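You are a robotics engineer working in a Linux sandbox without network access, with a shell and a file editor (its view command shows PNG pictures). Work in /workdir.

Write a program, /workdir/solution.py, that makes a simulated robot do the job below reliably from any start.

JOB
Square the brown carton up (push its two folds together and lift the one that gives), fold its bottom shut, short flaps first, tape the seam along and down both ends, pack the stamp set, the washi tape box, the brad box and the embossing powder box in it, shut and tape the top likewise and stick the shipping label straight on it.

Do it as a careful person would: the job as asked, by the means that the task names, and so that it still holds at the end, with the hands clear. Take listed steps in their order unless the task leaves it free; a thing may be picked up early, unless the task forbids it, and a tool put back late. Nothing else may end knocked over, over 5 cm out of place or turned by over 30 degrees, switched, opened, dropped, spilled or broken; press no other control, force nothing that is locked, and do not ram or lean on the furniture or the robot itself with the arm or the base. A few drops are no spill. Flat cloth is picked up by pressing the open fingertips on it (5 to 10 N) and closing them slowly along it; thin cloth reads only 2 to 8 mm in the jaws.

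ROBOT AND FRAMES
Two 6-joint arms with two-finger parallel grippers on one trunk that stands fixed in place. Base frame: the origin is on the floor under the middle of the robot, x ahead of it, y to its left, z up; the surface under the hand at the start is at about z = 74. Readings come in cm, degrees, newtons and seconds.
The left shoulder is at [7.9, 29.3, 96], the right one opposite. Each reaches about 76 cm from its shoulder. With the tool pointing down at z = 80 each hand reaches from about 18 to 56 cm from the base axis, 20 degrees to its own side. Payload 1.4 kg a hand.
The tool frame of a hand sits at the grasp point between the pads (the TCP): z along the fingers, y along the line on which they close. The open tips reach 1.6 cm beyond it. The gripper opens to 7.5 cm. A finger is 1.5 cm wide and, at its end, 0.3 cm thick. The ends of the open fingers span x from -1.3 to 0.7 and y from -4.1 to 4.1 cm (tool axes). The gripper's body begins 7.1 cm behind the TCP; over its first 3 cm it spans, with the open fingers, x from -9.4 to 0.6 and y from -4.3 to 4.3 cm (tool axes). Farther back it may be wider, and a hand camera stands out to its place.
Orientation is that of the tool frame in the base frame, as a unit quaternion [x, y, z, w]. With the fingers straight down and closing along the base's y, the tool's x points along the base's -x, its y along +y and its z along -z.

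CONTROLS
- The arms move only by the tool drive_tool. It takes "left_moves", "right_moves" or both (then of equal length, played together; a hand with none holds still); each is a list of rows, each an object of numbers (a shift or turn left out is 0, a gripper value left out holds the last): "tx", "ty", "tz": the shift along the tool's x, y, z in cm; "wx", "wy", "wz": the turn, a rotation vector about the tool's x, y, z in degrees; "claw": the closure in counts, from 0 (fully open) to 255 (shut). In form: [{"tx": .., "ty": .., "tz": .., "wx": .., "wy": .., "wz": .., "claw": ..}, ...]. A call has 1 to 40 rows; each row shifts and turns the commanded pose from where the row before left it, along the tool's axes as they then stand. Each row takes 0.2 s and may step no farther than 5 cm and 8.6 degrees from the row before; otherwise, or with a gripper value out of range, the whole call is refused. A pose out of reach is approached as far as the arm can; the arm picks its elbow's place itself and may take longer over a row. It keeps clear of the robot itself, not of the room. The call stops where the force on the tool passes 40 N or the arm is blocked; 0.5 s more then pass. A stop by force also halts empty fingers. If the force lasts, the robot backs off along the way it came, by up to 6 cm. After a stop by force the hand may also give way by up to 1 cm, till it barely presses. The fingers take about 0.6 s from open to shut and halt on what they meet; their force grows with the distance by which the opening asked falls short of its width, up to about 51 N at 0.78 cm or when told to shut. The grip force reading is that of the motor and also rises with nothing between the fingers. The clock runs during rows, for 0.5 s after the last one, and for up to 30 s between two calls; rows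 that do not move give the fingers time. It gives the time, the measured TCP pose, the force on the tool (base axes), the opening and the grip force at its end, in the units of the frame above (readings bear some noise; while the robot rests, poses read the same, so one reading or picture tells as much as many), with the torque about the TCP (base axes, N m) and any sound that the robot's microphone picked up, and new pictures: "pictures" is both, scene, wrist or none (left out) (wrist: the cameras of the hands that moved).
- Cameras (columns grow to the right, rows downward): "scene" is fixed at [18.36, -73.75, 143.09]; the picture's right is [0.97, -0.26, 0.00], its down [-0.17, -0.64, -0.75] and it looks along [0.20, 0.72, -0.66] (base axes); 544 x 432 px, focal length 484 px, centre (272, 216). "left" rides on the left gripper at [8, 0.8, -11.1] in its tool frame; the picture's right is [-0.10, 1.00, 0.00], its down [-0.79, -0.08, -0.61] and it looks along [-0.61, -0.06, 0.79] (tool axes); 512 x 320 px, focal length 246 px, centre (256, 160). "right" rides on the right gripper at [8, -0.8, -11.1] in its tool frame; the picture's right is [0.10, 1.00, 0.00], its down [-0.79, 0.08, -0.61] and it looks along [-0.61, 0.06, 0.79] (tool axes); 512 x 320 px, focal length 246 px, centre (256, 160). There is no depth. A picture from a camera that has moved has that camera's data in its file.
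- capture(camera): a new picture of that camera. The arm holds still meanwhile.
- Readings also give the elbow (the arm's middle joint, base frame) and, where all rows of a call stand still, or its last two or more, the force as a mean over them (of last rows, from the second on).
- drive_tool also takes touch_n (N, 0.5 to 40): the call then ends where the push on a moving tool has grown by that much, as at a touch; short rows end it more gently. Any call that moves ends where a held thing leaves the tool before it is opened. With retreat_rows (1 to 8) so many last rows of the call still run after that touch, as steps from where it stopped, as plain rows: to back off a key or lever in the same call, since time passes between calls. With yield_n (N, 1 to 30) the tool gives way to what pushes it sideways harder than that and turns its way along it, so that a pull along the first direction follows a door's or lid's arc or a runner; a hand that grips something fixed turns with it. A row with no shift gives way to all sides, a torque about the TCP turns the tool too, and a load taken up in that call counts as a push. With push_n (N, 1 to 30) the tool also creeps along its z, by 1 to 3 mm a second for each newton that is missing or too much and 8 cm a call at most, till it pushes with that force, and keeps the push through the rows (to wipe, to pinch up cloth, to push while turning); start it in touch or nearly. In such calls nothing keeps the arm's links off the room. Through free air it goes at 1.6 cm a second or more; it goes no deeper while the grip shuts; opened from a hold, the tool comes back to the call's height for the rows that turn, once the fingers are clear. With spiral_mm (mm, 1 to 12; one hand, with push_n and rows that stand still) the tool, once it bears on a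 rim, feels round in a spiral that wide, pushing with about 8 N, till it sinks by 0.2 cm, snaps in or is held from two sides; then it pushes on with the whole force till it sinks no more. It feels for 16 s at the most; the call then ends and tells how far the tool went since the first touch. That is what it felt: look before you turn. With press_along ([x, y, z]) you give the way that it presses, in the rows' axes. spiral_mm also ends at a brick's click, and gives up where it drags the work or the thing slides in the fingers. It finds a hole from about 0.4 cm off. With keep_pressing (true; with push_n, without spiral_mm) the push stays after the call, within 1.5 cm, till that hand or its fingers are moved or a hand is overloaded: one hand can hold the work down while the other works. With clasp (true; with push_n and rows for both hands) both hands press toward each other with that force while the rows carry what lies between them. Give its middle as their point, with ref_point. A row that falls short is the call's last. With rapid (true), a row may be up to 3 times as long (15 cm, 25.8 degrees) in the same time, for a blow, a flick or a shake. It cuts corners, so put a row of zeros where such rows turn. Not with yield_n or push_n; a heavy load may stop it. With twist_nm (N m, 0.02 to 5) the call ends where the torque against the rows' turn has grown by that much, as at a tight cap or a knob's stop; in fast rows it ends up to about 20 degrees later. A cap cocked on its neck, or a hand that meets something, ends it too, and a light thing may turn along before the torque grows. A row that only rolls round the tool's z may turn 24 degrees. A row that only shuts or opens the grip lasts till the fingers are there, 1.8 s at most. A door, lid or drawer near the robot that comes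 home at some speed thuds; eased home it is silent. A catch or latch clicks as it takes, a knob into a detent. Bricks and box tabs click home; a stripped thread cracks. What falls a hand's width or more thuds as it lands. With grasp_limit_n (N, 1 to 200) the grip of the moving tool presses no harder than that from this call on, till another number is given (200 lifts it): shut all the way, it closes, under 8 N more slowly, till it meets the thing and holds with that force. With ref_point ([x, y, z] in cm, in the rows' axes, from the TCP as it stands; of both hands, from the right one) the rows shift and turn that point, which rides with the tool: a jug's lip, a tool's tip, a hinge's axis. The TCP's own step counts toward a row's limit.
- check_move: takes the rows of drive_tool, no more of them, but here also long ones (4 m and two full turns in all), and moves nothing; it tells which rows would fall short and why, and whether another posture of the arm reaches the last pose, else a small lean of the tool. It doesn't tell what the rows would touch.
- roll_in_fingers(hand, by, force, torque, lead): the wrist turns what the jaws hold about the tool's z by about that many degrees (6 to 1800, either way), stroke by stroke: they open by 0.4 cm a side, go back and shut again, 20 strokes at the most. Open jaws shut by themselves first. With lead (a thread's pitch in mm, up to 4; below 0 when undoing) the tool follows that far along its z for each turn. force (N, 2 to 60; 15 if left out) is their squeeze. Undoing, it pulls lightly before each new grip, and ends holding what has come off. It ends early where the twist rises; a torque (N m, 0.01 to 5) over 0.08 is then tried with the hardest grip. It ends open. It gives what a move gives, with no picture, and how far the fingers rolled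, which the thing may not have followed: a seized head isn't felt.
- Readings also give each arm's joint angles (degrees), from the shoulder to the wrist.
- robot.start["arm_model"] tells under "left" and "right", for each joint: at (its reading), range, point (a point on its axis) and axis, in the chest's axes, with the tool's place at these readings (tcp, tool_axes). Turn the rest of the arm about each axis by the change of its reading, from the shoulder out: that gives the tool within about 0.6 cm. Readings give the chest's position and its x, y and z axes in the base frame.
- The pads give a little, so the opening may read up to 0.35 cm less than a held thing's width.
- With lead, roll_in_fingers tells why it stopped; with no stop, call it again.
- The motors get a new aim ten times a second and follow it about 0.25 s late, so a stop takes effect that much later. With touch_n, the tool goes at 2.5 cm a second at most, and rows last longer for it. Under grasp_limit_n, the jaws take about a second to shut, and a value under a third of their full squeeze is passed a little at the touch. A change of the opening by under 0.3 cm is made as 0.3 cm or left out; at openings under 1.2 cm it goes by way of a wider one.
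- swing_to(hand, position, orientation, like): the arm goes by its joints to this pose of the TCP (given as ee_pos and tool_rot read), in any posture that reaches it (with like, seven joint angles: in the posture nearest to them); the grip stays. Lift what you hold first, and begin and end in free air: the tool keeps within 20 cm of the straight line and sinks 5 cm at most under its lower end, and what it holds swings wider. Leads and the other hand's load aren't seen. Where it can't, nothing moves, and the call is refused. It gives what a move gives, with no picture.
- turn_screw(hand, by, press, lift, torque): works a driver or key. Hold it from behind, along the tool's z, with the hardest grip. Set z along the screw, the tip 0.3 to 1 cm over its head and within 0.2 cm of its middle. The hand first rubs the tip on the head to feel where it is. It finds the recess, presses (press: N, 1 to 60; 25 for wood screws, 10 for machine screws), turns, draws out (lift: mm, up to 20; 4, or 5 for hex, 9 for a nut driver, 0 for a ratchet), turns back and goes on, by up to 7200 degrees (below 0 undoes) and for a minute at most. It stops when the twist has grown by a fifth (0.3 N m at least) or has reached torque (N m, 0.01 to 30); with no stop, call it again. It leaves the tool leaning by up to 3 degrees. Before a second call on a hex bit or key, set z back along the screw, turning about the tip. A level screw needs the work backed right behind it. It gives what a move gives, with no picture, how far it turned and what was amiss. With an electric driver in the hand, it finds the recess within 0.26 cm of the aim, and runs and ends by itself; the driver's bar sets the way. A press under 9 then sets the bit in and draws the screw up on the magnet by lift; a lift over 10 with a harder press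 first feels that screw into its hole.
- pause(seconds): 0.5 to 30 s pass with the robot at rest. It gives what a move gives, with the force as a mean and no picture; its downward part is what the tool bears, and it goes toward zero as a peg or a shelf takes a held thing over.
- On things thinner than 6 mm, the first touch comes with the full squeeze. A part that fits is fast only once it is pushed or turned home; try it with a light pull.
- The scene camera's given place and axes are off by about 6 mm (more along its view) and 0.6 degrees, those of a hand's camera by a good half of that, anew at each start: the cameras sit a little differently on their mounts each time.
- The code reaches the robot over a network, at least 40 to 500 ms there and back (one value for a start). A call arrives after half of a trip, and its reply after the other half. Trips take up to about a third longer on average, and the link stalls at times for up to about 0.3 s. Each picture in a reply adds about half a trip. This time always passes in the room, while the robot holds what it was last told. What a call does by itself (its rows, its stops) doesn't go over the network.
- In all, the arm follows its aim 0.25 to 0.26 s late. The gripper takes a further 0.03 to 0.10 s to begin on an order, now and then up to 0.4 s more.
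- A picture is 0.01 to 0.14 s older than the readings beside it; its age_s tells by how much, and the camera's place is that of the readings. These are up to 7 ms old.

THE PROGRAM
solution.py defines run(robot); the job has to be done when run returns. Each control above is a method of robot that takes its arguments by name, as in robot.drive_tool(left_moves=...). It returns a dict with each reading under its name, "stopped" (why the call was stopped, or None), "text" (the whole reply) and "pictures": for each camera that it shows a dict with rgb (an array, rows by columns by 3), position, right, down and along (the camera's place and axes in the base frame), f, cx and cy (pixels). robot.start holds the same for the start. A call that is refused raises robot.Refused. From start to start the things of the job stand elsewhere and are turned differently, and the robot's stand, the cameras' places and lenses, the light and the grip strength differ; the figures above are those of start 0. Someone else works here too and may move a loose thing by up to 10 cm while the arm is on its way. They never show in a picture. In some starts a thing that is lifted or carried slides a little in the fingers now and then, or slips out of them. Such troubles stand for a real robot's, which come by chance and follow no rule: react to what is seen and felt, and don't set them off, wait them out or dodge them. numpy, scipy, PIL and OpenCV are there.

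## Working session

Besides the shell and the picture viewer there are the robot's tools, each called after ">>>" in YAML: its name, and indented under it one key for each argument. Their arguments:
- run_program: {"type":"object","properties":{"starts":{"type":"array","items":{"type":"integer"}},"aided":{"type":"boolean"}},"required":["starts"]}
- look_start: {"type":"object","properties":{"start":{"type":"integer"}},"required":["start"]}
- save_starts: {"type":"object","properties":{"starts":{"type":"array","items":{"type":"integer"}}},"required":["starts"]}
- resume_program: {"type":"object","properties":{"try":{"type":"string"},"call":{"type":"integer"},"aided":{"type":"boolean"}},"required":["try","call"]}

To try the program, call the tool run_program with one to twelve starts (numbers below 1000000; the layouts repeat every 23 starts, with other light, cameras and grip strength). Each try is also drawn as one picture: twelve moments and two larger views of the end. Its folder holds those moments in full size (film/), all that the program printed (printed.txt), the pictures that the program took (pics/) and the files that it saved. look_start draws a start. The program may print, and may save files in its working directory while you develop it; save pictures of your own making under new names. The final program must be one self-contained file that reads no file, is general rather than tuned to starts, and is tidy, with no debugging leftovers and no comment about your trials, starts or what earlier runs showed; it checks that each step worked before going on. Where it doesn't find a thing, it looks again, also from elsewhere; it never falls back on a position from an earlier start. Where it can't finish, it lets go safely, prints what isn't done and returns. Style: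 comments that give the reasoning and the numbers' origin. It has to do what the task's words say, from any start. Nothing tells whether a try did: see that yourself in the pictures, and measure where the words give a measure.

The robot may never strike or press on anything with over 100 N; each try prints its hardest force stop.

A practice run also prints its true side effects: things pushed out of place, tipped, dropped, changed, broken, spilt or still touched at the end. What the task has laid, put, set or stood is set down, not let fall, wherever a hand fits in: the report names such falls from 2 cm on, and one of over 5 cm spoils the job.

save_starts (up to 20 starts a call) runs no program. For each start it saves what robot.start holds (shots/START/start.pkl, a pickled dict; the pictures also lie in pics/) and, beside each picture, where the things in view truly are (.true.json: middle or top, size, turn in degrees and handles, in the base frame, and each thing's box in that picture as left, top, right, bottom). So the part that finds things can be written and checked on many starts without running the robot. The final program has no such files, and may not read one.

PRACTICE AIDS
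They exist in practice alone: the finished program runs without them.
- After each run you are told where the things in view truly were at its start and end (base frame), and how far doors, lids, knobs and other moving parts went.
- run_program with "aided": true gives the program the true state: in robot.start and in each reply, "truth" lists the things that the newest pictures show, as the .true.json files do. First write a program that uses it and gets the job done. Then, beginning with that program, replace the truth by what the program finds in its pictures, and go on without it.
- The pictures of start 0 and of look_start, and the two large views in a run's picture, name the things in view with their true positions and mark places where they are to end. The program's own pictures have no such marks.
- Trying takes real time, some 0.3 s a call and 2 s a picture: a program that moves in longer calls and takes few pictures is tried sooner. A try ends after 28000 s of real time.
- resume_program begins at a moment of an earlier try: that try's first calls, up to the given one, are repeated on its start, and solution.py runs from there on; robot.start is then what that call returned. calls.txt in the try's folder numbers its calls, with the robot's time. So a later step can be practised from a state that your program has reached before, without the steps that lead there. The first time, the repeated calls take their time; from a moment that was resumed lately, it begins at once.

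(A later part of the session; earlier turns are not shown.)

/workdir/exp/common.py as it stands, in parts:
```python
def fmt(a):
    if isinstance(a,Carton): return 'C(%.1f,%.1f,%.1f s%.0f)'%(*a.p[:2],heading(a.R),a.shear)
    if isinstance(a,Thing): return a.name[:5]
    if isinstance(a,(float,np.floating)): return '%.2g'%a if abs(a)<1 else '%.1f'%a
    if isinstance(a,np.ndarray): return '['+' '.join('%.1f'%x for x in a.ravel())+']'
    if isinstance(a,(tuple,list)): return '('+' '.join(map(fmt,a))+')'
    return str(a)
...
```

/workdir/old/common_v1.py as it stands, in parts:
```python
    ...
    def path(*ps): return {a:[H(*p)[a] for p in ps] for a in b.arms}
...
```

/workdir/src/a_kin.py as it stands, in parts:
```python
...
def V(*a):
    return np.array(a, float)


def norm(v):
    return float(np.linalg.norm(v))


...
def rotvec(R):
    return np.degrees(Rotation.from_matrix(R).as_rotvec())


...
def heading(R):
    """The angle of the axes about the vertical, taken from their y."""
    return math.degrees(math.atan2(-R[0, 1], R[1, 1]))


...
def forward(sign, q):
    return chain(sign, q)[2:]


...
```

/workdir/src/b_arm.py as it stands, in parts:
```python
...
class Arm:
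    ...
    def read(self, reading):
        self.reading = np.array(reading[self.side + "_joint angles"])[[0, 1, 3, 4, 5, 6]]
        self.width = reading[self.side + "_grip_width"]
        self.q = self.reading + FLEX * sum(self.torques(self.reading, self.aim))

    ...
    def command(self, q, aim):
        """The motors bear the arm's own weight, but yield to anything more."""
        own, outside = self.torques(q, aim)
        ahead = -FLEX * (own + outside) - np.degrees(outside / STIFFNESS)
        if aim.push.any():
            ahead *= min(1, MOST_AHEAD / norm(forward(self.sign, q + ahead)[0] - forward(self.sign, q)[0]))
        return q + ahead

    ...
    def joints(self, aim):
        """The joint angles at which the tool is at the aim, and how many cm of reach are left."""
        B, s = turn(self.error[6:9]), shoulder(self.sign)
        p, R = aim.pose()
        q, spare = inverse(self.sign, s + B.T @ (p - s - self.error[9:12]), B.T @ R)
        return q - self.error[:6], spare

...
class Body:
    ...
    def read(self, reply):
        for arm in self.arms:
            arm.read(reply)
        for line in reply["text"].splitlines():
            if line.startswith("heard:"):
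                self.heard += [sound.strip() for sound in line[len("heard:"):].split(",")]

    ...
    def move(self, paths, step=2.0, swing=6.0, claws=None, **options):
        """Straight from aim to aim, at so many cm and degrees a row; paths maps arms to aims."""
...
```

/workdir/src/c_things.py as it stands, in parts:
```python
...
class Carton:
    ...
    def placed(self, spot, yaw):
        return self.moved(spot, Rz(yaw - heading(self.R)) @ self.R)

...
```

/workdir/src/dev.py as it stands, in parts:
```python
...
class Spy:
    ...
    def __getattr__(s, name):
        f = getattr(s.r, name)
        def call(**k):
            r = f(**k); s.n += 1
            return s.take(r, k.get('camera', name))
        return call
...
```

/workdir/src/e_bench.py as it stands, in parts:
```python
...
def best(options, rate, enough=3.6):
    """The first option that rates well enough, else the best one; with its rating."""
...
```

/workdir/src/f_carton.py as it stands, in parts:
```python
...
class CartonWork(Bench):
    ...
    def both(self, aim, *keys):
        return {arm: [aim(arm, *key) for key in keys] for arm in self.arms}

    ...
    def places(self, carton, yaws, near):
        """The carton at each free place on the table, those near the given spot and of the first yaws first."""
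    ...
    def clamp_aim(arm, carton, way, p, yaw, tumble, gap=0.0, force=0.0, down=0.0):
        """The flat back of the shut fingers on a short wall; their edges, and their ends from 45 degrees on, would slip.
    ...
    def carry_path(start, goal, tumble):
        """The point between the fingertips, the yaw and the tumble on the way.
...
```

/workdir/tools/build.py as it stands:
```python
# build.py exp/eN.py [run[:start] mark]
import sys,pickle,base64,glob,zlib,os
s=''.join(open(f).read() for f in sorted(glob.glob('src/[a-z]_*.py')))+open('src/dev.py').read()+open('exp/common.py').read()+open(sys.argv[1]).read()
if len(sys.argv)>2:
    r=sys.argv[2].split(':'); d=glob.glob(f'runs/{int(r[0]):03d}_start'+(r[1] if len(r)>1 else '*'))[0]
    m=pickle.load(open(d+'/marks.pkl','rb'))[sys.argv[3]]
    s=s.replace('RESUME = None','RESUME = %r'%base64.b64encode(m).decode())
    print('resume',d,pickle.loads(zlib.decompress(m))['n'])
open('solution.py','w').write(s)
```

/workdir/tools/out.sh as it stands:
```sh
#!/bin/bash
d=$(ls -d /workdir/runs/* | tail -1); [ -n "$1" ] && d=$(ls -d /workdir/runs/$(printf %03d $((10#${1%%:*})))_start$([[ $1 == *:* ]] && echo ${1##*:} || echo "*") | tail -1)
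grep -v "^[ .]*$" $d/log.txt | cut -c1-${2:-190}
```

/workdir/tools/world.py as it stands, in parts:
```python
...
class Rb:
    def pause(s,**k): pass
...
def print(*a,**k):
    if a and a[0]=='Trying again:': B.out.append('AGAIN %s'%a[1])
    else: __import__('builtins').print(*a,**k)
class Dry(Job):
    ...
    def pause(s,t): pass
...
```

```bash
cd /workdir && for s in 1 4 6 7; do echo "== $s"; tools/out.sh 107:$s 230 | grep -B3 -A1 "Trying again" | cut -c1-200 | sed 's/ b:[-0-9/]*//; s/\.0\b//g; s/; the commanded pose.*//'; done
```

```text
== 1
#473 relay washi [26.7 8.5 -95.3] 78 8 (left ((-15 0 0) 0.69) ([25.5 13.5 -90] 0)) 1.7 
#476 confirm washi [0 0.1 1.2] 0.88 
#479 seize washi 0 [-0.1 0.1 -0.2] 
Trying again: missed the washi tape box
#489 watch C(40,-23.9,15.9 s90) 0.43 [0 -27 0 -27] true(40.5,-23.9,79,15.7) s90 t:-24/-28/-0/1
--
#711 check C(39,-24.1,16.1 s90) 0.32 0.99 
#713 clamp 20.9 ((38 15) (30 30)) [-0.1 0.3 -0.1] [-0.1 0.1 -0.3] 
   >>#714 ['stopped in row 8 (left hand): the arm was blocked (hand on something outside)
Trying again: stopped in row 8 (left hand): the arm was blocked (hand on something outside)
#728 watch C(41.2,-21.9,29.4 s90) 0.42 [54 99 54 87] true(41.8,-21.8,79,29.1) s90 t:96/87/52/53
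== 4
#371 bare [0 0 1] [19.7 20.2 19.7 21.3 22.8 21.3 21.4 21.9 21.9 21.9 20.9 21.1 20.6 20.3 21 nan nan 19.5 21.2] 
#371 bare [0 1 0] [23.3 19.7 18.8 20] 
#371 bare [-0 -1 -0] [-10.4 -2.8 1.1 3.1] 
Trying again: there is a gap in the tape
#379 watch C(47.1,-18.2,39.8 s90) 0.41 [90 96 90 96] true(48.1,-18,85.9,41.2) s88 t:0/0/-0/1
--
#860 pair left 9.8 5.3 C(45.5,-13.9,14 s90) [1.2 0 -0.4] 
#861 pair left 10.7 5.3 C(45.5,-13.9,14 s90) [1.2 -0 -0.3] 
#862 pair left 10.5 5.3 C(45.5,-13.9,14 s90) [1.2 -0 -0.2] 
Trying again: the flaps jam
#873 watch C(46.1,-13.3,20.9 s90) 0.32 [15 87 15 87] true(46.9,-12.7,79,20.8) s88 t:80/85/1/20
#873 flaps [0 75 21 87] true(46.9,-12.7,79,20.8) s88 t:80/85/1/20
#873 bring -0.38 C(46,-10,5 s90) -0.24 
Trying again: no place for the carton where the hands have room
#881 watch C(46.1,-13,20.4 s90) 0.46 [0 75 21 87] true(46.9,-12.7,79,20.8) s88 t:80/85/1/20
#881 flaps [0 75 21 84] true(46.9,-12.7,79,20.8) s88 t:80/85/1/20
#881 bring -0.38 C(46,-14,15 s90) -0.24 
Trying again: no place for the carton where the hands have room
#889 watch C(46,-13.1,20.8 s90) 0.42 [0 75 21 84] true(46.9,-12.7,79,20.8) s88 t:80/85/1/20
== 6
#171 pair right 91.9 5.2 C(39.2,-16.1,3.9 s90) [0.1 0.1 -0.2] 
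#178 watch C(39.3,-16.3,4.6 s90) 0.33 [0 54 0 54] true(39,-15.8,85.9,5.1) s87 t:1/-0/2/1
#178 flaps [-3 15 0 45] true(39,-15.8,85.9,5.1) s87 t:1/-0/2/1
Trying again: a short flap has not been folded
#186 watch C(39,-16.1,4.3 s90) 0.27 [-3 15 0 45] true(39,-15.8,85.9,5.1) s87 t:1/-0/2/1
--
#744 seize tape  2.2 [0.1 0 -0] 
#752 watch C(41.3,-19.8,27.2 s90) 0.38 [54 93 54 87] true(41.3,-19.9,79,26.8) s88 t:92/88/53/53
#752 gun -0.25 1.9 3 lateral error 0.35
Trying again: no room for the tape gun
#765 watch C(41.7,-20.5,26.5 s90) 0.36 [54 93 54 87] true(41.3,-19.9,79,26.8) s88 t:92/88/53/53
--
#796 seize tape  2.2 [0.2 -0 0] 
#804 watch C(41.1,-20,26.5 s90) 0.34 [54 93 54 87] true(41.2,-20.1,79,26.6) s88 t:92/88/53/52
#804 gun -0.62 1.9 3 lateral error -0.03
Trying again: no room for the tape gun
#817 watch C(41.5,-20.6,26.6 s90) 0.33 [54 93 54 87] true(41.2,-20.1,79,26.6) s88 t:92/88/53/52
--
#847 seize tape  2.2 [0.1 0.1 -0.1] 
#855 watch C(41.3,-20.2,28.2 s90) 0.41 [54 93 54 87] true(41.4,-20.3,79,27.6) s88 t:92/88/52/52
#855 gun -0.5 2 3 lateral error 0.27
Trying again: no room for the tape gun
#868 watch C(41.8,-20.6,28.6 s90) 0.31 [54 93 54 87] true(41.4,-20.2,79,27.2) s88 t:92/88/52/52
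== 7
#459 relay brad  [50.6 -0.2 7.3] 124 8 (left ((-30 0 0) 3.9) ([48.5 -1.5 -60] 0)) 3.8 
#462 confirm brad  [-0.1 -0.1 1.7] 0.99 
#469 seize brad  4.1 [-0.2 0.1 -0.2] 
Trying again: cannot find the brad box
#505 watch C(38.4,-23.6,14.6 s90) 0.36 [0 -27 0 -27] true(38.2,-23.4,79,13.6) s87 t:-27/-25/-0/1
```

```bash
cd /workdir && sed -n '712,716p' runs/107_start1/calls.txt; tools/out.sh 107:1 200 | grep -A4 "MARK shut2" | cut -c1-160; cat > exp/e4.py <<'E'
def main(b):
    print(b.robot.start['text'])
    for a in b.arms: a.read(b.robot.start)
    start=b.carton
    goal,r=best(itertools.islice(b.places(start,(35,28,42,20),V(43,-18)),250),lambda g:-abs(g.p[0]-42)-abs(g.p[1]+22)-abs(heading(g.R)-35),9)
    print(fmt(start),fmt(goal))
E
python tools/build.py exp/e4.py 107:1 shut2
```

```text
712 1543.7 s drive_tool
713 1546.5 s drive_tool
714 1549.4 s drive_tool
715 1550.5 s drive_tool
716 1551.5 s drive_tool
   real 164 s cpu 41 MARK shut2 707 t 1524.6
#707 bring -0.56 C(42.0,-22.0,35.0 s90) 2.1 
#711 check C(39.0,-24.1,16.1 s90) 0.32 0.99 
#713 clamp 20.9 ((38 15) (30 30)) [-0.1 0.3 -0.1] [-0.1 0.1 -0.3] 
   >>#714 ['stopped in row 8 (left hand): the arm was blocked (hand on something outside); the commanded pose is now the measured one']
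resume runs/107_start1 707
```

>>> resume_program:
  try: "107_start1"
  call: 714

```text
start 1: the program ran to its end; ended at 1550 s after 0 calls; force stops 0; side effects: none; picture: runs/108_start1/film.png
truly, at the start (base frame, cm): brown carton middle [38.0, -20.5, 74.2], turned -72.0 degrees; stamp set middle [32.2, -0.2, 75.5], turned 12.0 degrees; brown carton inside top [34.0, -21.8, 81.3], turned -72.0 degrees; washi tape box middle [27.1, 8.6, 75.9], turned -94.0 degrees; brad box middle [42.7, 0.9, 75.2], turned 5.0 degrees; embossing powder box middle [33.9, 9.1, 75.7], turned -98.0 degrees; shipping label middle [51.1, 5.9, 81.5], turned -92.0 degrees; brown carton left bottom flap middle [29.4, -20.1, 74.8], turned to 0.0 degrees (shut 90.0, open 0.0); brown carton front bottom flap middle [30.0, -23.1, 74.2], turned to 0.0 degrees (shut 90.0, open 0.0); brown carton left wall middle [37.1, -17.7, 74.8], turned to 2.0 degrees (shut 90.0, open 0.0); brown carton back bottom flap middle [34.3, -36.4, 75.1], turned to 0.0 degrees (shut 90.0, open 0.0); brown carton left top flap middle [44.7, -15.2, 74.8], turned to 0.0 degrees (shut 90.0, open 0.0); brown carton back wall middle [42.2, -33.9, 75.1], turned to 178.0 degrees (shut 90.0, open 0.0); brown carton front top flap middle [46.0, -18.0, 74.2], turned to 0.0 degrees (shut 90.0, open 0.0); brown carton right bottom flap middle [35.6, -39.2, 74.4], turned to -0.0 degrees (shut 90.0, open 0.0); label feeder middle [53.7, 5.8, 77.7], turned -92.0 degrees
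truly, at the end (base frame, cm): brown carton middle [48.6, -18.2, 79.0], turned -57.0 degrees; stamp set middle [49.2, -25.0, 76.2], turned 123.0 degrees; brown carton inside top [42.6, -22.1, 74.8], turned -57.0 degrees; washi tape box middle [39.9, -23.4, 76.4], turned -57.0 degrees; brad box middle [44.5, -28.9, 75.9], turned -57.0 degrees; embossing powder box middle [44.5, -19.2, 76.3], turned -58.0 degrees; shipping label middle [51.1, 5.9, 81.5], turned -92.0 degrees; brown carton left wall middle [37.0, -13.6, 79.0], turned to 90.0 degrees (shut 90.0, open 0.0); brown carton right wall middle [48.2, -30.7, 79.0], turned to 90.0 degrees (shut 90.0, open 0.0); brown carton left top flap middle [38.9, -16.6, 83.0], turned to 96.0 degrees (shut 90.0, open 0.0); brown carton right top flap middle [46.2, -27.7, 83.6], turned to 87.0 degrees (shut 90.0, open 0.0); brown carton left bottom flap middle [38.9, -16.6, 74.5], turned to 89.7 degrees (shut 90.0, open 0.0); brown carton back top flap middle [39.0, -24.5, 86.0], turned to 52.7 degrees (shut 90.0, open 0.0); brown carton back wall middle [36.6, -26.1, 79.0], turned to 90.0 degrees (shut 90.0, open 0.0); brown carton front top flap middle [46.2, -19.8, 86.0], turned to 52.6 degrees (shut 90.0, open 0.0); brown carton front bottom flap middle [45.6, -20.2, 74.2], turned to 90.0 degrees (shut 90.0, open 0.0)
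truly, parts that move: brown carton left bottom flap turns from 90 (shut) to 0 (open) degrees: 0 at the start, 0 to 158 on the way, 89.7 at the end; brown carton front bottom flap turns from 90 (shut) to 0 (open) degrees: 0 at the start, -4 to 90.9 on the way, 90 at the end; brown carton left wall turns from 90 (shut) to 0 (open) degrees: 2 at the start, 2 to 135 on the way, 90 at the end; brown carton back bottom flap turns from 90 (shut) to 0 (open) degrees: 0 at the start, -5.5 to 90.9 on the way, 90 at the end; brown carton left top flap turns from 90 (shut) to 0 (open) degrees: 0 at the start, -52.5 to 158.4 on the way, 96 at the end; brown carton back wall turns from 90 (shut) to 0 (open) degrees: 178 at the start, 45 to 178 on the way, 90 at the end; brown carton front top flap turns from 90 (shut) to 0 (open) degrees: 0 at the start, -2.3 to 90.4 on the way, 52.6 at the end; brown carton right bottom flap turns from 90 (shut) to 0 (open) degrees: -0 at the start, -0 to 162.2 on the way, 89.7 at the end
```

```bash
cd /workdir && cat runs/108_start1/log.txt | cut -c1-400
```

```text
   >>#0 ['stopped in row 8 (left hand): the arm was blocked (hand on something outside); the commanded pose is now the measured one']
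time_s: 1549.4
left_ee_pos: [35.24, -13.63, 81.7]
left_tool_rot: [-0.242, 0.9, -0.282, 0.227]
left_contact_force: [0.5, -0.5, -0.5]
left_wrist_torque: [0.05, 0.09, -0.06]
left_grip_width: 0.0
left_finger_force: 45.9
left_joint angles: [55.6, 36.8, 0.0, 107.5, -5.1, 103.1, 80.9]
left_elbow: [16.0, 15.3, 117.1]
right_ee_pos: [48.5, -31.97, 80.45]
right_tool_rot: [-0.362, 0.865, 0.309, 0.158]
right_contact_force: [-1.0, 0.1, 0.7]
right_wrist_torque: [-0.04, -0.04, 0.03]
right_grip_width: 0.0
right_finger_force: 43.8
right_joint angles: [-13.1, 53.8, 0.0, 70.8, 62.8, 50.0, -61.2]
right_elbow: [28.69, -35.29, 111.59]
left joints allow a turn about the tool's z of: [200.0, -30.0]
right joints allow a turn about the tool's z of: [180.0, -50.0]
chest position: [-0.0, -0.0, 95.99]
chest axes: [[1.0, 0.0, 0.0], [0.0, 1.0, 0.0], [0.0, 0.0, 1.0]]
stops so far: 1
stopped in row 8 (left hand): the arm was blocked (hand on something outside); the commanded pose is now the measured one
C(38.9,-24.1,16.5 s90) C(42.0,-22.0,35.0 s90)
```

```bash
cd /workdir; tools/out.sh 101:14 200 | grep -B4 "#849" | cut -c1-140; cat > exp/e4.py <<'E'
def main(b):
    b.pause(0.5)
    start=b.carton; goal=start.placed((42,-22),35); ways={b.left:(38,15),b.right:(30,30)}; path=b.carry_path(start,goal,0)
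    def aim(arm,key,gap=0,force=7): return b.clamp_aim(arm,start,ways[arm],*key,gap,force)
    for a in b.arms:
        a.aim=aim(a,path[0]); a.sent=a.command(a.joints(a.aim)[0],a.aim); a.lead=np.zeros(6)
    def lag(a):
        p,R=forward(a.sign,a.sent); o,Q=forward(a.sign,a.reading); return '%.1f/%.0f'%(norm(p-o),norm(rotvec(R.T@Q)))
    def test(tag,keys,force=7,**k):
        before=[forward(a.sign,a.reading)[0] for a in b.arms]; t=b.robot.last['time_s']
        try: b.move(b.both(aim,*[(key,0,force) for key in keys]),**k); r='ok'
        except Stopped as e:
            r=str(e)[:40]
        print(tag,r,[lag(a) for a in b.arms],'moved',[round(norm(forward(a.sign,a.reading)[0]-p),1) for a,p in zip(b.arms,before)],'%.1f s'%(b.robot.last['time_s']-t))
        if r!='ok':
            b.move(b.both(aim,(keys[-1][:1][0]*V(1,1,0)+path[0][0]*Z,*keys[-1][1:]) and ((keys[-1][0]*V(1,1,0)+path[0][0]*Z,*keys[-1][1:]),0,force)),step=0.6)
    for rep in range(4):
        test('fwd',path[1:5],step=1.2,swing=4); test('back',path[3::-1],step=1.2,swing=4)
    for n in (2,5,9,16): test('still %d'%n,[path[0]]*n and [(path[0][0]+0.01*(i%2+1)*Z,*path[0][1:]) for i in range(n)])
E
python tools/build.py exp/e4.py 107:1 shut2
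```

```text
#832 carried true(42.2,-21.2,79.0,31.6) s87 b:90/90/90/90 t:94/89/53/53
#839 watch C(42.0,-22.1,31.3 s90) 0.41 [54.0 93.0 54.0 90.0] true(42.2,-21.2,79.0,31.6) s87 b:90/90/90/90 t:94/89/53/53
#839 bring 0.92 C(42.0,-22.0,35.0 s90) 2.4 
#848 clamp 21.1 ((38 15) (30 30)) [0.1 0.7 -0.1] [-0.2 0.1 -0.5] 
   >>#849 ['stopped in row 4 (left hand): the arm was blocked (hand on something outside); the commanded pose is now the measured one']
resume runs/107_start1 707
```

>>> resume_program:
  try: "107_start1"
  call: 713

```text
start 1: the program ran to its end; ended at 1562 s after 9 calls; force stops 0; side effects: none; picture: runs/109_start1/film.png
truly, at the start (base frame, cm): brown carton middle [38.0, -20.5, 74.2], turned -72.0 degrees; stamp set middle [32.2, -0.2, 75.5], turned 12.0 degrees; brown carton inside top [34.0, -21.8, 81.3], turned -72.0 degrees; washi tape box middle [27.1, 8.6, 75.9], turned -94.0 degrees; brad box middle [42.7, 0.9, 75.2], turned 5.0 degrees; embossing powder box middle [33.9, 9.1, 75.7], turned -98.0 degrees; shipping label middle [51.1, 5.9, 81.5], turned -92.0 degrees; brown carton left bottom flap middle [29.4, -20.1, 74.8], turned to 0.0 degrees (shut 90.0, open 0.0); brown carton front bottom flap middle [30.0, -23.1, 74.2], turned to 0.0 degrees (shut 90.0, open 0.0); brown carton left wall middle [37.1, -17.7, 74.8], turned to 2.0 degrees (shut 90.0, open 0.0); brown carton back bottom flap middle [34.3, -36.4, 75.1], turned to 0.0 degrees (shut 90.0, open 0.0); brown carton left top flap middle [44.7, -15.2, 74.8], turned to 0.0 degrees (shut 90.0, open 0.0); brown carton back wall middle [42.2, -33.9, 75.1], turned to 178.0 degrees (shut 90.0, open 0.0); brown carton front top flap middle [46.0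, -18.0, 74.2], turned to 0.0 degrees (shut 90.0, open 0.0); brown carton right bottom flap middle [35.6, -39.2, 74.4], turned to -0.0 degrees (shut 90.0, open 0.0); label feeder middle [53.7, 5.8, 77.7], turned -92.0 degrees
truly, at the end (base frame, cm): brown carton middle [48.6, -18.2, 79.0], turned -57.0 degrees; brown carton left wall middle [37.0, -13.6, 79.0], turned to 90.0 degrees (shut 90.0, open 0.0); brown carton right wall middle [48.2, -30.6, 79.0], turned to 90.0 degrees (shut 90.0, open 0.0); brown carton left top flap middle [39.0, -16.6, 83.0], turned to 96.0 degrees (shut 90.0, open 0.0); brown carton right top flap middle [46.3, -27.6, 83.6], turned to 87.0 degrees (shut 90.0, open 0.0); brown carton back top flap middle [39.0, -24.5, 86.0], turned to 52.7 degrees (shut 90.0, open 0.0); brown carton back wall middle [36.6, -26.1, 79.0], turned to 90.0 degrees (shut 90.0, open 0.0); brown carton front top flap middle [46.3, -19.7, 86.0], turned to 52.5 degrees (shut 90.0, open 0.0); carton leaflet middle [70.5, -24.7, 87.3], turned -92.0 degrees; red tape gun middle [43.2, -57.8, 76.9], turned 20.0 degrees; label feeder middle [53.7, 5.8, 77.7], turned -92.0 degrees
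truly, parts that move: brown carton left bottom flap turns from 90 (shut) to 0 (open) degrees: 0 at the start, 0 to 158 on the way, 89.7 at the end; brown carton front bottom flap turns from 90 (shut) to 0 (open) degrees: 0 at the start, -4 to 90.9 on the way, 90 at the end; brown carton left wall turns from 90 (shut) to 0 (open) degrees: 2 at the start, 2 to 135 on the way, 90 at the end; brown carton back bottom flap turns from 90 (shut) to 0 (open) degrees: 0 at the start, -5.5 to 90.9 on the way, 90 at the end; brown carton left top flap turns from 90 (shut) to 0 (open) degrees: 0 at the start, -52.5 to 158.4 on the way, 96 at the end; brown carton back wall turns from 90 (shut) to 0 (open) degrees: 178 at the start, 45 to 178 on the way, 90 at the end; brown carton front top flap turns from 90 (shut) to 0 (open) degrees: 0 at the start, -2.3 to 90.4 on the way, 52.5 at the end; brown carton right bottom flap turns from 90 (shut) to 0 (open) degrees: -0 at the start, -0 to 162.2 on the way, 89.7 at the end
FAILED 15 ped in row 5 (left hand): the arm was blocked; the commanded pose is now the measured one
```

```bash
cd /workdir && cat $(ls -d runs/*_start1 | tail -1)/log.txt | grep -v ">>" | cut -c1-200
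```

```text
fwd stopped in row 8 (left hand): the arm wa ['0.7/1', '0.5/1'] moved [1.0, 7.4] 3.0 s
back ok ['5.4/11', '4.0/10'] moved [0.3, 7.3] 2.6 s
fwd stopped in row 8 (left hand): the arm wa ['0.7/1', '0.5/1'] moved [1.2, 7.7] 3.1 s
keys[-1][1:]) and ((keys[-1][0]*V(1,1,0)+path[0][0]*Z,*keys[-1][1:]),0,force)),step=0.6)
    ~~~~~~^^^^^^^^^^^^^^^^^^^^^^^^^^^^^^^^^^^^^^^^^^^^^^^^^^^^^^^^^^^^^^^^^^^^^^^^^^^^^^^^^^^^^^^^^^^^^^^^^^^^^^^^^^^^^^^^^^^^^^^^^^^^^^^^^^^^^^^^^^^^
  File "solution.py", line 409, in move
    self.send(commands, claws, **options)
    ~~~~~~~~~^^^^^^^^^^^^^^^^^^^^^^^^^^^^
  File "solution.py", line 357, in send
    self.play(poses, claws, **options)
    ~~~~~~~~~^^^^^^^^^^^^^^^^^^^^^^^^^
  File "solution.py", line 385, in play
    raise Stopped(reply["stopped"] or "a pose is out of reach")
<run_path>.Stopped: stopped in row 5 (left hand): the arm was blocked; the commanded pose is now the measured one
```

```bash
cd /workdir && cat > exp/e4.py <<'E'
def main(b):
    b.pause(0.5)
    start=b.carton; ways={b.left:(38,15),b.right:(30,30)}
    P=lambda x,y,a: b.carry_path(start,start.placed((x,y),a),0); path=P(42,-22,35)
    def aim(arm,key,gap=0,force=7): return b.clamp_aim(arm,start,ways[arm],*key,gap,force)
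    for a in b.arms:
        a.aim=aim(a,path[0]); a.sent=a.command(a.joints(a.aim)[0],a.aim); a.lead=np.zeros(6)
    last={}; dt=b.robot.__getattr__('drive_tool')
    def spy(**k): last['rows']=k['left_moves']; return dt(**k)
    b.robot.drive_tool=spy
    def lag(a):
        p,R=forward(a.sign,a.sent); o,Q=forward(a.sign,a.reading); return '%.1f/%.0f'%(norm(p-o),norm(rotvec(R.T@Q)))
    def test(tag,keys,force=7,step=1.2,swing=4,say=True):
        a=b.left; p=forward(1,a.reading)[0]; c=forward(1,a.sent)[0]; t=b.robot.last['time_s']; l0=lag(a)
        try: b.move(b.both(aim,*[(key,0,force) for key in keys]),step=step,swing=swing); r='ok'
        except Stopped as e: r='STOP '+str(e)[11:29]
        if say or r!='ok': print(tag,r,'of',len(last['rows']),'lag',l0,lag(a),'moved',fmt(forward(1,a.reading)[0]-p),'cmd',fmt(forward(1,a.sent)[0]-c) if r=='ok' else '','%.1f s'%(b.robot.last['time_s']-t),'last',fmt(V(*last['rows'][-1].values())))
        if r!='ok':
            low=(keys[-1][0]*V(1,1,0)+path[0][0]*Z,*keys[-1][1:])
            for f in (0,3,5,7): b.move(b.both(aim,(low,0,f)))
        return r=='ok'
    def home(p): 
        for k in p[3::-1]: test('home',[k],say=False)
    eps=lambda k:(k[0]+0.001*Z,*k[1:])
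    test('plain',path[1:5]); home(path)
    test('still after',path[1:5]+[eps(path[4]),path[4],eps(path[4])]); home(path)
    test('slow',path[1:5],swing=1.5); home(path)
    test('fast',[path[1],path[4]],swing=7,step=4); home(path)
    for k in range(1,5): test('piece',[path[k]])
    home(path)
    test('5N',path[1:5],force=5); home(path)
    for g in ((42,-18,35),(46,-22,35),(38.9,-24.1,35),(38.9,-24.1,17)):
        p=P(*g); test(str(g),p[1:5]); home(p)
    for n in (5,12): test('still',[eps(path[0]),path[0]]*(n//2))
E
python tools/build.py exp/e4.py 107:1 shut2
```

```text
resume runs/107_start1 707
```

>>> resume_program:
  try: "107_start1"
  call: 713

```text
start 1: the program ran to its end; ended at 1558 s after 9 calls; force stops 0; side effects: none; picture: runs/110_start1/film.png
truly, at the start (base frame, cm): brown carton middle [38.0, -20.5, 74.2], turned -72.0 degrees; stamp set middle [32.2, -0.2, 75.5], turned 12.0 degrees; brown carton inside top [34.0, -21.8, 81.3], turned -72.0 degrees; washi tape box middle [27.1, 8.6, 75.9], turned -94.0 degrees; brad box middle [42.7, 0.9, 75.2], turned 5.0 degrees; embossing powder box middle [33.9, 9.1, 75.7], turned -98.0 degrees; shipping label middle [51.1, 5.9, 81.5], turned -92.0 degrees; brown carton left bottom flap middle [29.4, -20.1, 74.8], turned to 0.0 degrees (shut 90.0, open 0.0); brown carton front bottom flap middle [30.0, -23.1, 74.2], turned to 0.0 degrees (shut 90.0, open 0.0); brown carton left wall middle [37.1, -17.7, 74.8], turned to 2.0 degrees (shut 90.0, open 0.0); brown carton back bottom flap middle [34.3, -36.4, 75.1], turned to 0.0 degrees (shut 90.0, open 0.0); brown carton left top flap middle [44.7, -15.2, 74.8], turned to 0.0 degrees (shut 90.0, open 0.0); brown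 carton back wall middle [42.2, -33.9, 75.1], turned to 178.0 degrees (shut 90.0, open 0.0); brown carton front top flap middle [46.0, -18.0, 74.2], turned to 0.0 degrees (shut 90.0, open 0.0); brown carton right bottom flap middle [35.6, -39.2, 74.4], turned to -0.0 degrees (shut 90.0, open 0.0); label feeder middle [53.7, 5.8, 77.7], turned -92.0 degrees
truly, at the end (base frame, cm): brown carton middle [48.4, -18.2, 79.0], turned -56.0 degrees; brown carton right wall middle [48.2, -30.6, 79.0], turned to 90.0 degrees (shut 90.0, open 0.0); brown carton left wall middle [36.7, -13.8, 79.0], turned to 90.0 degrees (shut 90.0, open 0.0); brown carton left top flap middle [38.7, -16.8, 83.0], turned to 96.0 degrees (shut 90.0, open 0.0); brown carton right top flap middle [46.2, -27.7, 83.6], turned to 87.0 degrees (shut 90.0, open 0.0); brown carton back wall middle [36.5, -26.3, 79.0], turned to 90.0 degrees (shut 90.0, open 0.0); brown carton back top flap middle [38.9, -24.7, 86.0], turned to 52.8 degrees (shut 90.0, open 0.0); brown carton front top flap middle [46.1, -19.8, 86.0], turned to 52.5 degrees (shut 90.0, open 0.0); carton leaflet middle [70.5, -24.7, 87.3], turned -92.0 degrees; red tape gun middle [43.2, -57.8, 76.9], turned 20.0 degrees; label feeder middle [53.7, 5.8, 77.7], turned -92.0 degrees
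truly, parts that move: brown carton left bottom flap turns from 90 (shut) to 0 (open) degrees: 0 at the start, 0 to 0 on the way, 0 at the end; brown carton front bottom flap turns from 90 (shut) to 0 (open) degrees: 0 at the start, 0 to 0 on the way, 0 at the end; brown carton left wall turns from 90 (shut) to 0 (open) degrees: 2 at the start, 2 to 90 on the way, 90 at the end; brown carton back bottom flap turns from 90 (shut) to 0 (open) degrees: 0 at the start, 0 to 0 on the way, 0 at the end; brown carton left top flap turns from 90 (shut) to 0 (open) degrees: 0 at the start, 0 to 96.1 on the way, 96 at the end; brown carton back wall turns from 90 (shut) to 0 (open) degrees: 178 at the start, 90 to 178 on the way, 90 at the end; brown carton front top flap turns from 90 (shut) to 0 (open) degrees: 0 at the start, 0 to 52.8 on the way, 52.5 at the end; brown carton right bottom flap turns from 90 (shut) to 0 (open) degrees: -0 at the start, -0 to 89.7 on the way, 89.7 at the end
FAILED 15 ped in row 2 (left hand): the arm was blocked; the commanded pose is now the measured one
```

```bash
cd /workdir && cat $(ls -d runs/*_start1 | tail -1)/log.txt | grep -v ">>" | cut -c1-200
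```

```text
plain STOP row 8 (left hand): of 8 lag 5.7/11 0.7/1 moved [-0.6 0.8 0.1] cmd  3.1 s last [-0.2 0.2 0.0 -1.1 -2.1 -2.5]
y", line 2725, in main
    test('plain',path[1:5]); home(path)
    ~~~~^^^^^^^^^^^^^^^^^^^
  File "solution.py", line 2720, in test
    for f in (0,3,5,7): b.move(b.both(aim,(low,0,f)))
                        ~~~~~~^^^^^^^^^^^^^^^^^^^^^^^
  File "solution.py", line 409, in move
    self.send(commands, claws, **options)
    ~~~~~~~~~^^^^^^^^^^^^^^^^^^^^^^^^^^^^
  File "solution.py", line 357, in send
    self.play(poses, claws, **options)
    ~~~~~~~~~^^^^^^^^^^^^^^^^^^^^^^^^^
  File "solution.py", line 385, in play
    raise Stopped(reply["stopped"] or "a pose is out of reach")
<run_path>.Stopped: stopped in row 2 (left hand): the arm was blocked; the commanded pose is now the measured one
```

```bash
cd /workdir && wc -l src/*.py exp/common.py exp/full.py && cat src/i_job.py && cat exp/full.py
```

```text
   163 src/a_kin.py
   142 src/arm0.py
   356 src/b_arm.py
   135 src/c_things.py
   295 src/d_see.py
    85 src/dev.py
   400 src/e_bench.py
   456 src/f_carton.py
   341 src/g_tape.py
   351 src/h_pack.py
    75 src/i_job.py
   119 src/kin.py
    43 exp/common.py
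     3 exp/full.py
  2964 total


# --------------------------------------------------------------------- the job


class Job(PackWork):
    def rate_flaps(self, carton):
        if carton.flaps[0, ::2].max() >= 30:
            return self.plan_longs(carton)[1]
        rating = self.rate_deep(carton)
        for plan in (self.plan_shorts, self.plan_longs):
            rating = min(rating, plan(carton)[1]) if rating > 0 else rating
        return rating

    def measure_flaps(self):
        """The angles of the upper flaps: the long ones, and the short ones unless those hide them."""
        views, flaps = self.know_carton(), self.carton.flaps[0]
        for k in (0, 2, 1, 3):
            if k % 2 == 0 or flaps[::2].max() < 30:
                flaps[k] = flap_angle(self.carton, views, k)
        self.note("flaps", flaps)
        return flaps[::2], flaps[1::2]

    def shut(self, deepest):
        """Fold the upper end's flaps, the short ones first. Unless these rest at 83 degrees, the long ones jam on them."""
        if self.measure_flaps()[0].min() > 40:
            return
        self.bring(self.rate_flaps, (15, 25, 5), V(41, -14))
        longs, shorts = self.measure_flaps()
        if longs.max() < 30:
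            if shorts.min() < 35:
                self.fold_pair(self.plan_shorts(self.carton))
                if self.measure_flaps()[1].min() < 30:
                    raise Trouble("a short flap has not been folded")
            self.bend_shorts(deepest, 20)
            if self.measure_flaps()[1].min() < 72:
                raise Trouble("a short flap springs back too far")
        self.fold_pair(self.plan_longs(self.carton))
        if self.measure_flaps()[0].min() < 30:
            raise Trouble("a long flap has not been folded")

    def turn_over(self):
        """Name the other end the one in hand; upend() then brings it up."""
        self.carton.R = self.carton.R @ Ry(180)
        self.carton.flaps = self.carton.flaps[::-1, [2, 1, 0, 3]]

    def open_wide(self):
        self.bring(lambda carton: min(self.rate_packing(carton), self.plan_shorts(carton, 40)[1]), (15, 5, 25), V(40, -20))
        self.spread_shorts()
        if self.measure_flaps()[1].max() > -12:
            raise Trouble("the short flaps do not stay spread")

    def retry(self, step, times=4):
        """Run a step, which begins by seeing how things stand, again if it goes wrong."""
        last = None
        for attempt in range(times):
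            try:
                if last:
                    self.recover()
                if isinstance(last, NoRoom):
                    self.make_room()
                return step()
            except Trouble as trouble:
                if attempt == times - 1:
                    raise
                print("Trying again:", trouble)
                last = trouble

    def steps(self):
        # At the top the short flaps cannot be bent as deep: the boxes lie under them.
        return [("seen", self.survey), ("staged", self.stage_gun), ("square", self.square_up), ("up", self.upend),
                ("shut1", lambda: self.shut(155)), ("taped1", self.tape), ("flip", self.turn_over), ("over", self.upend),
                ("spread", self.open_wide), *[(name[:5], functools.partial(self.pack, self.things[name])) for name in GOODS],
                ("closed", self.close_up), ("shut2", lambda: self.shut(142)), ("taped2", self.tape), ("restored", self.restore_gun),
                ("labelled", self.stick_label)]
QUIET=()
def main(b):
    steps(b)
```

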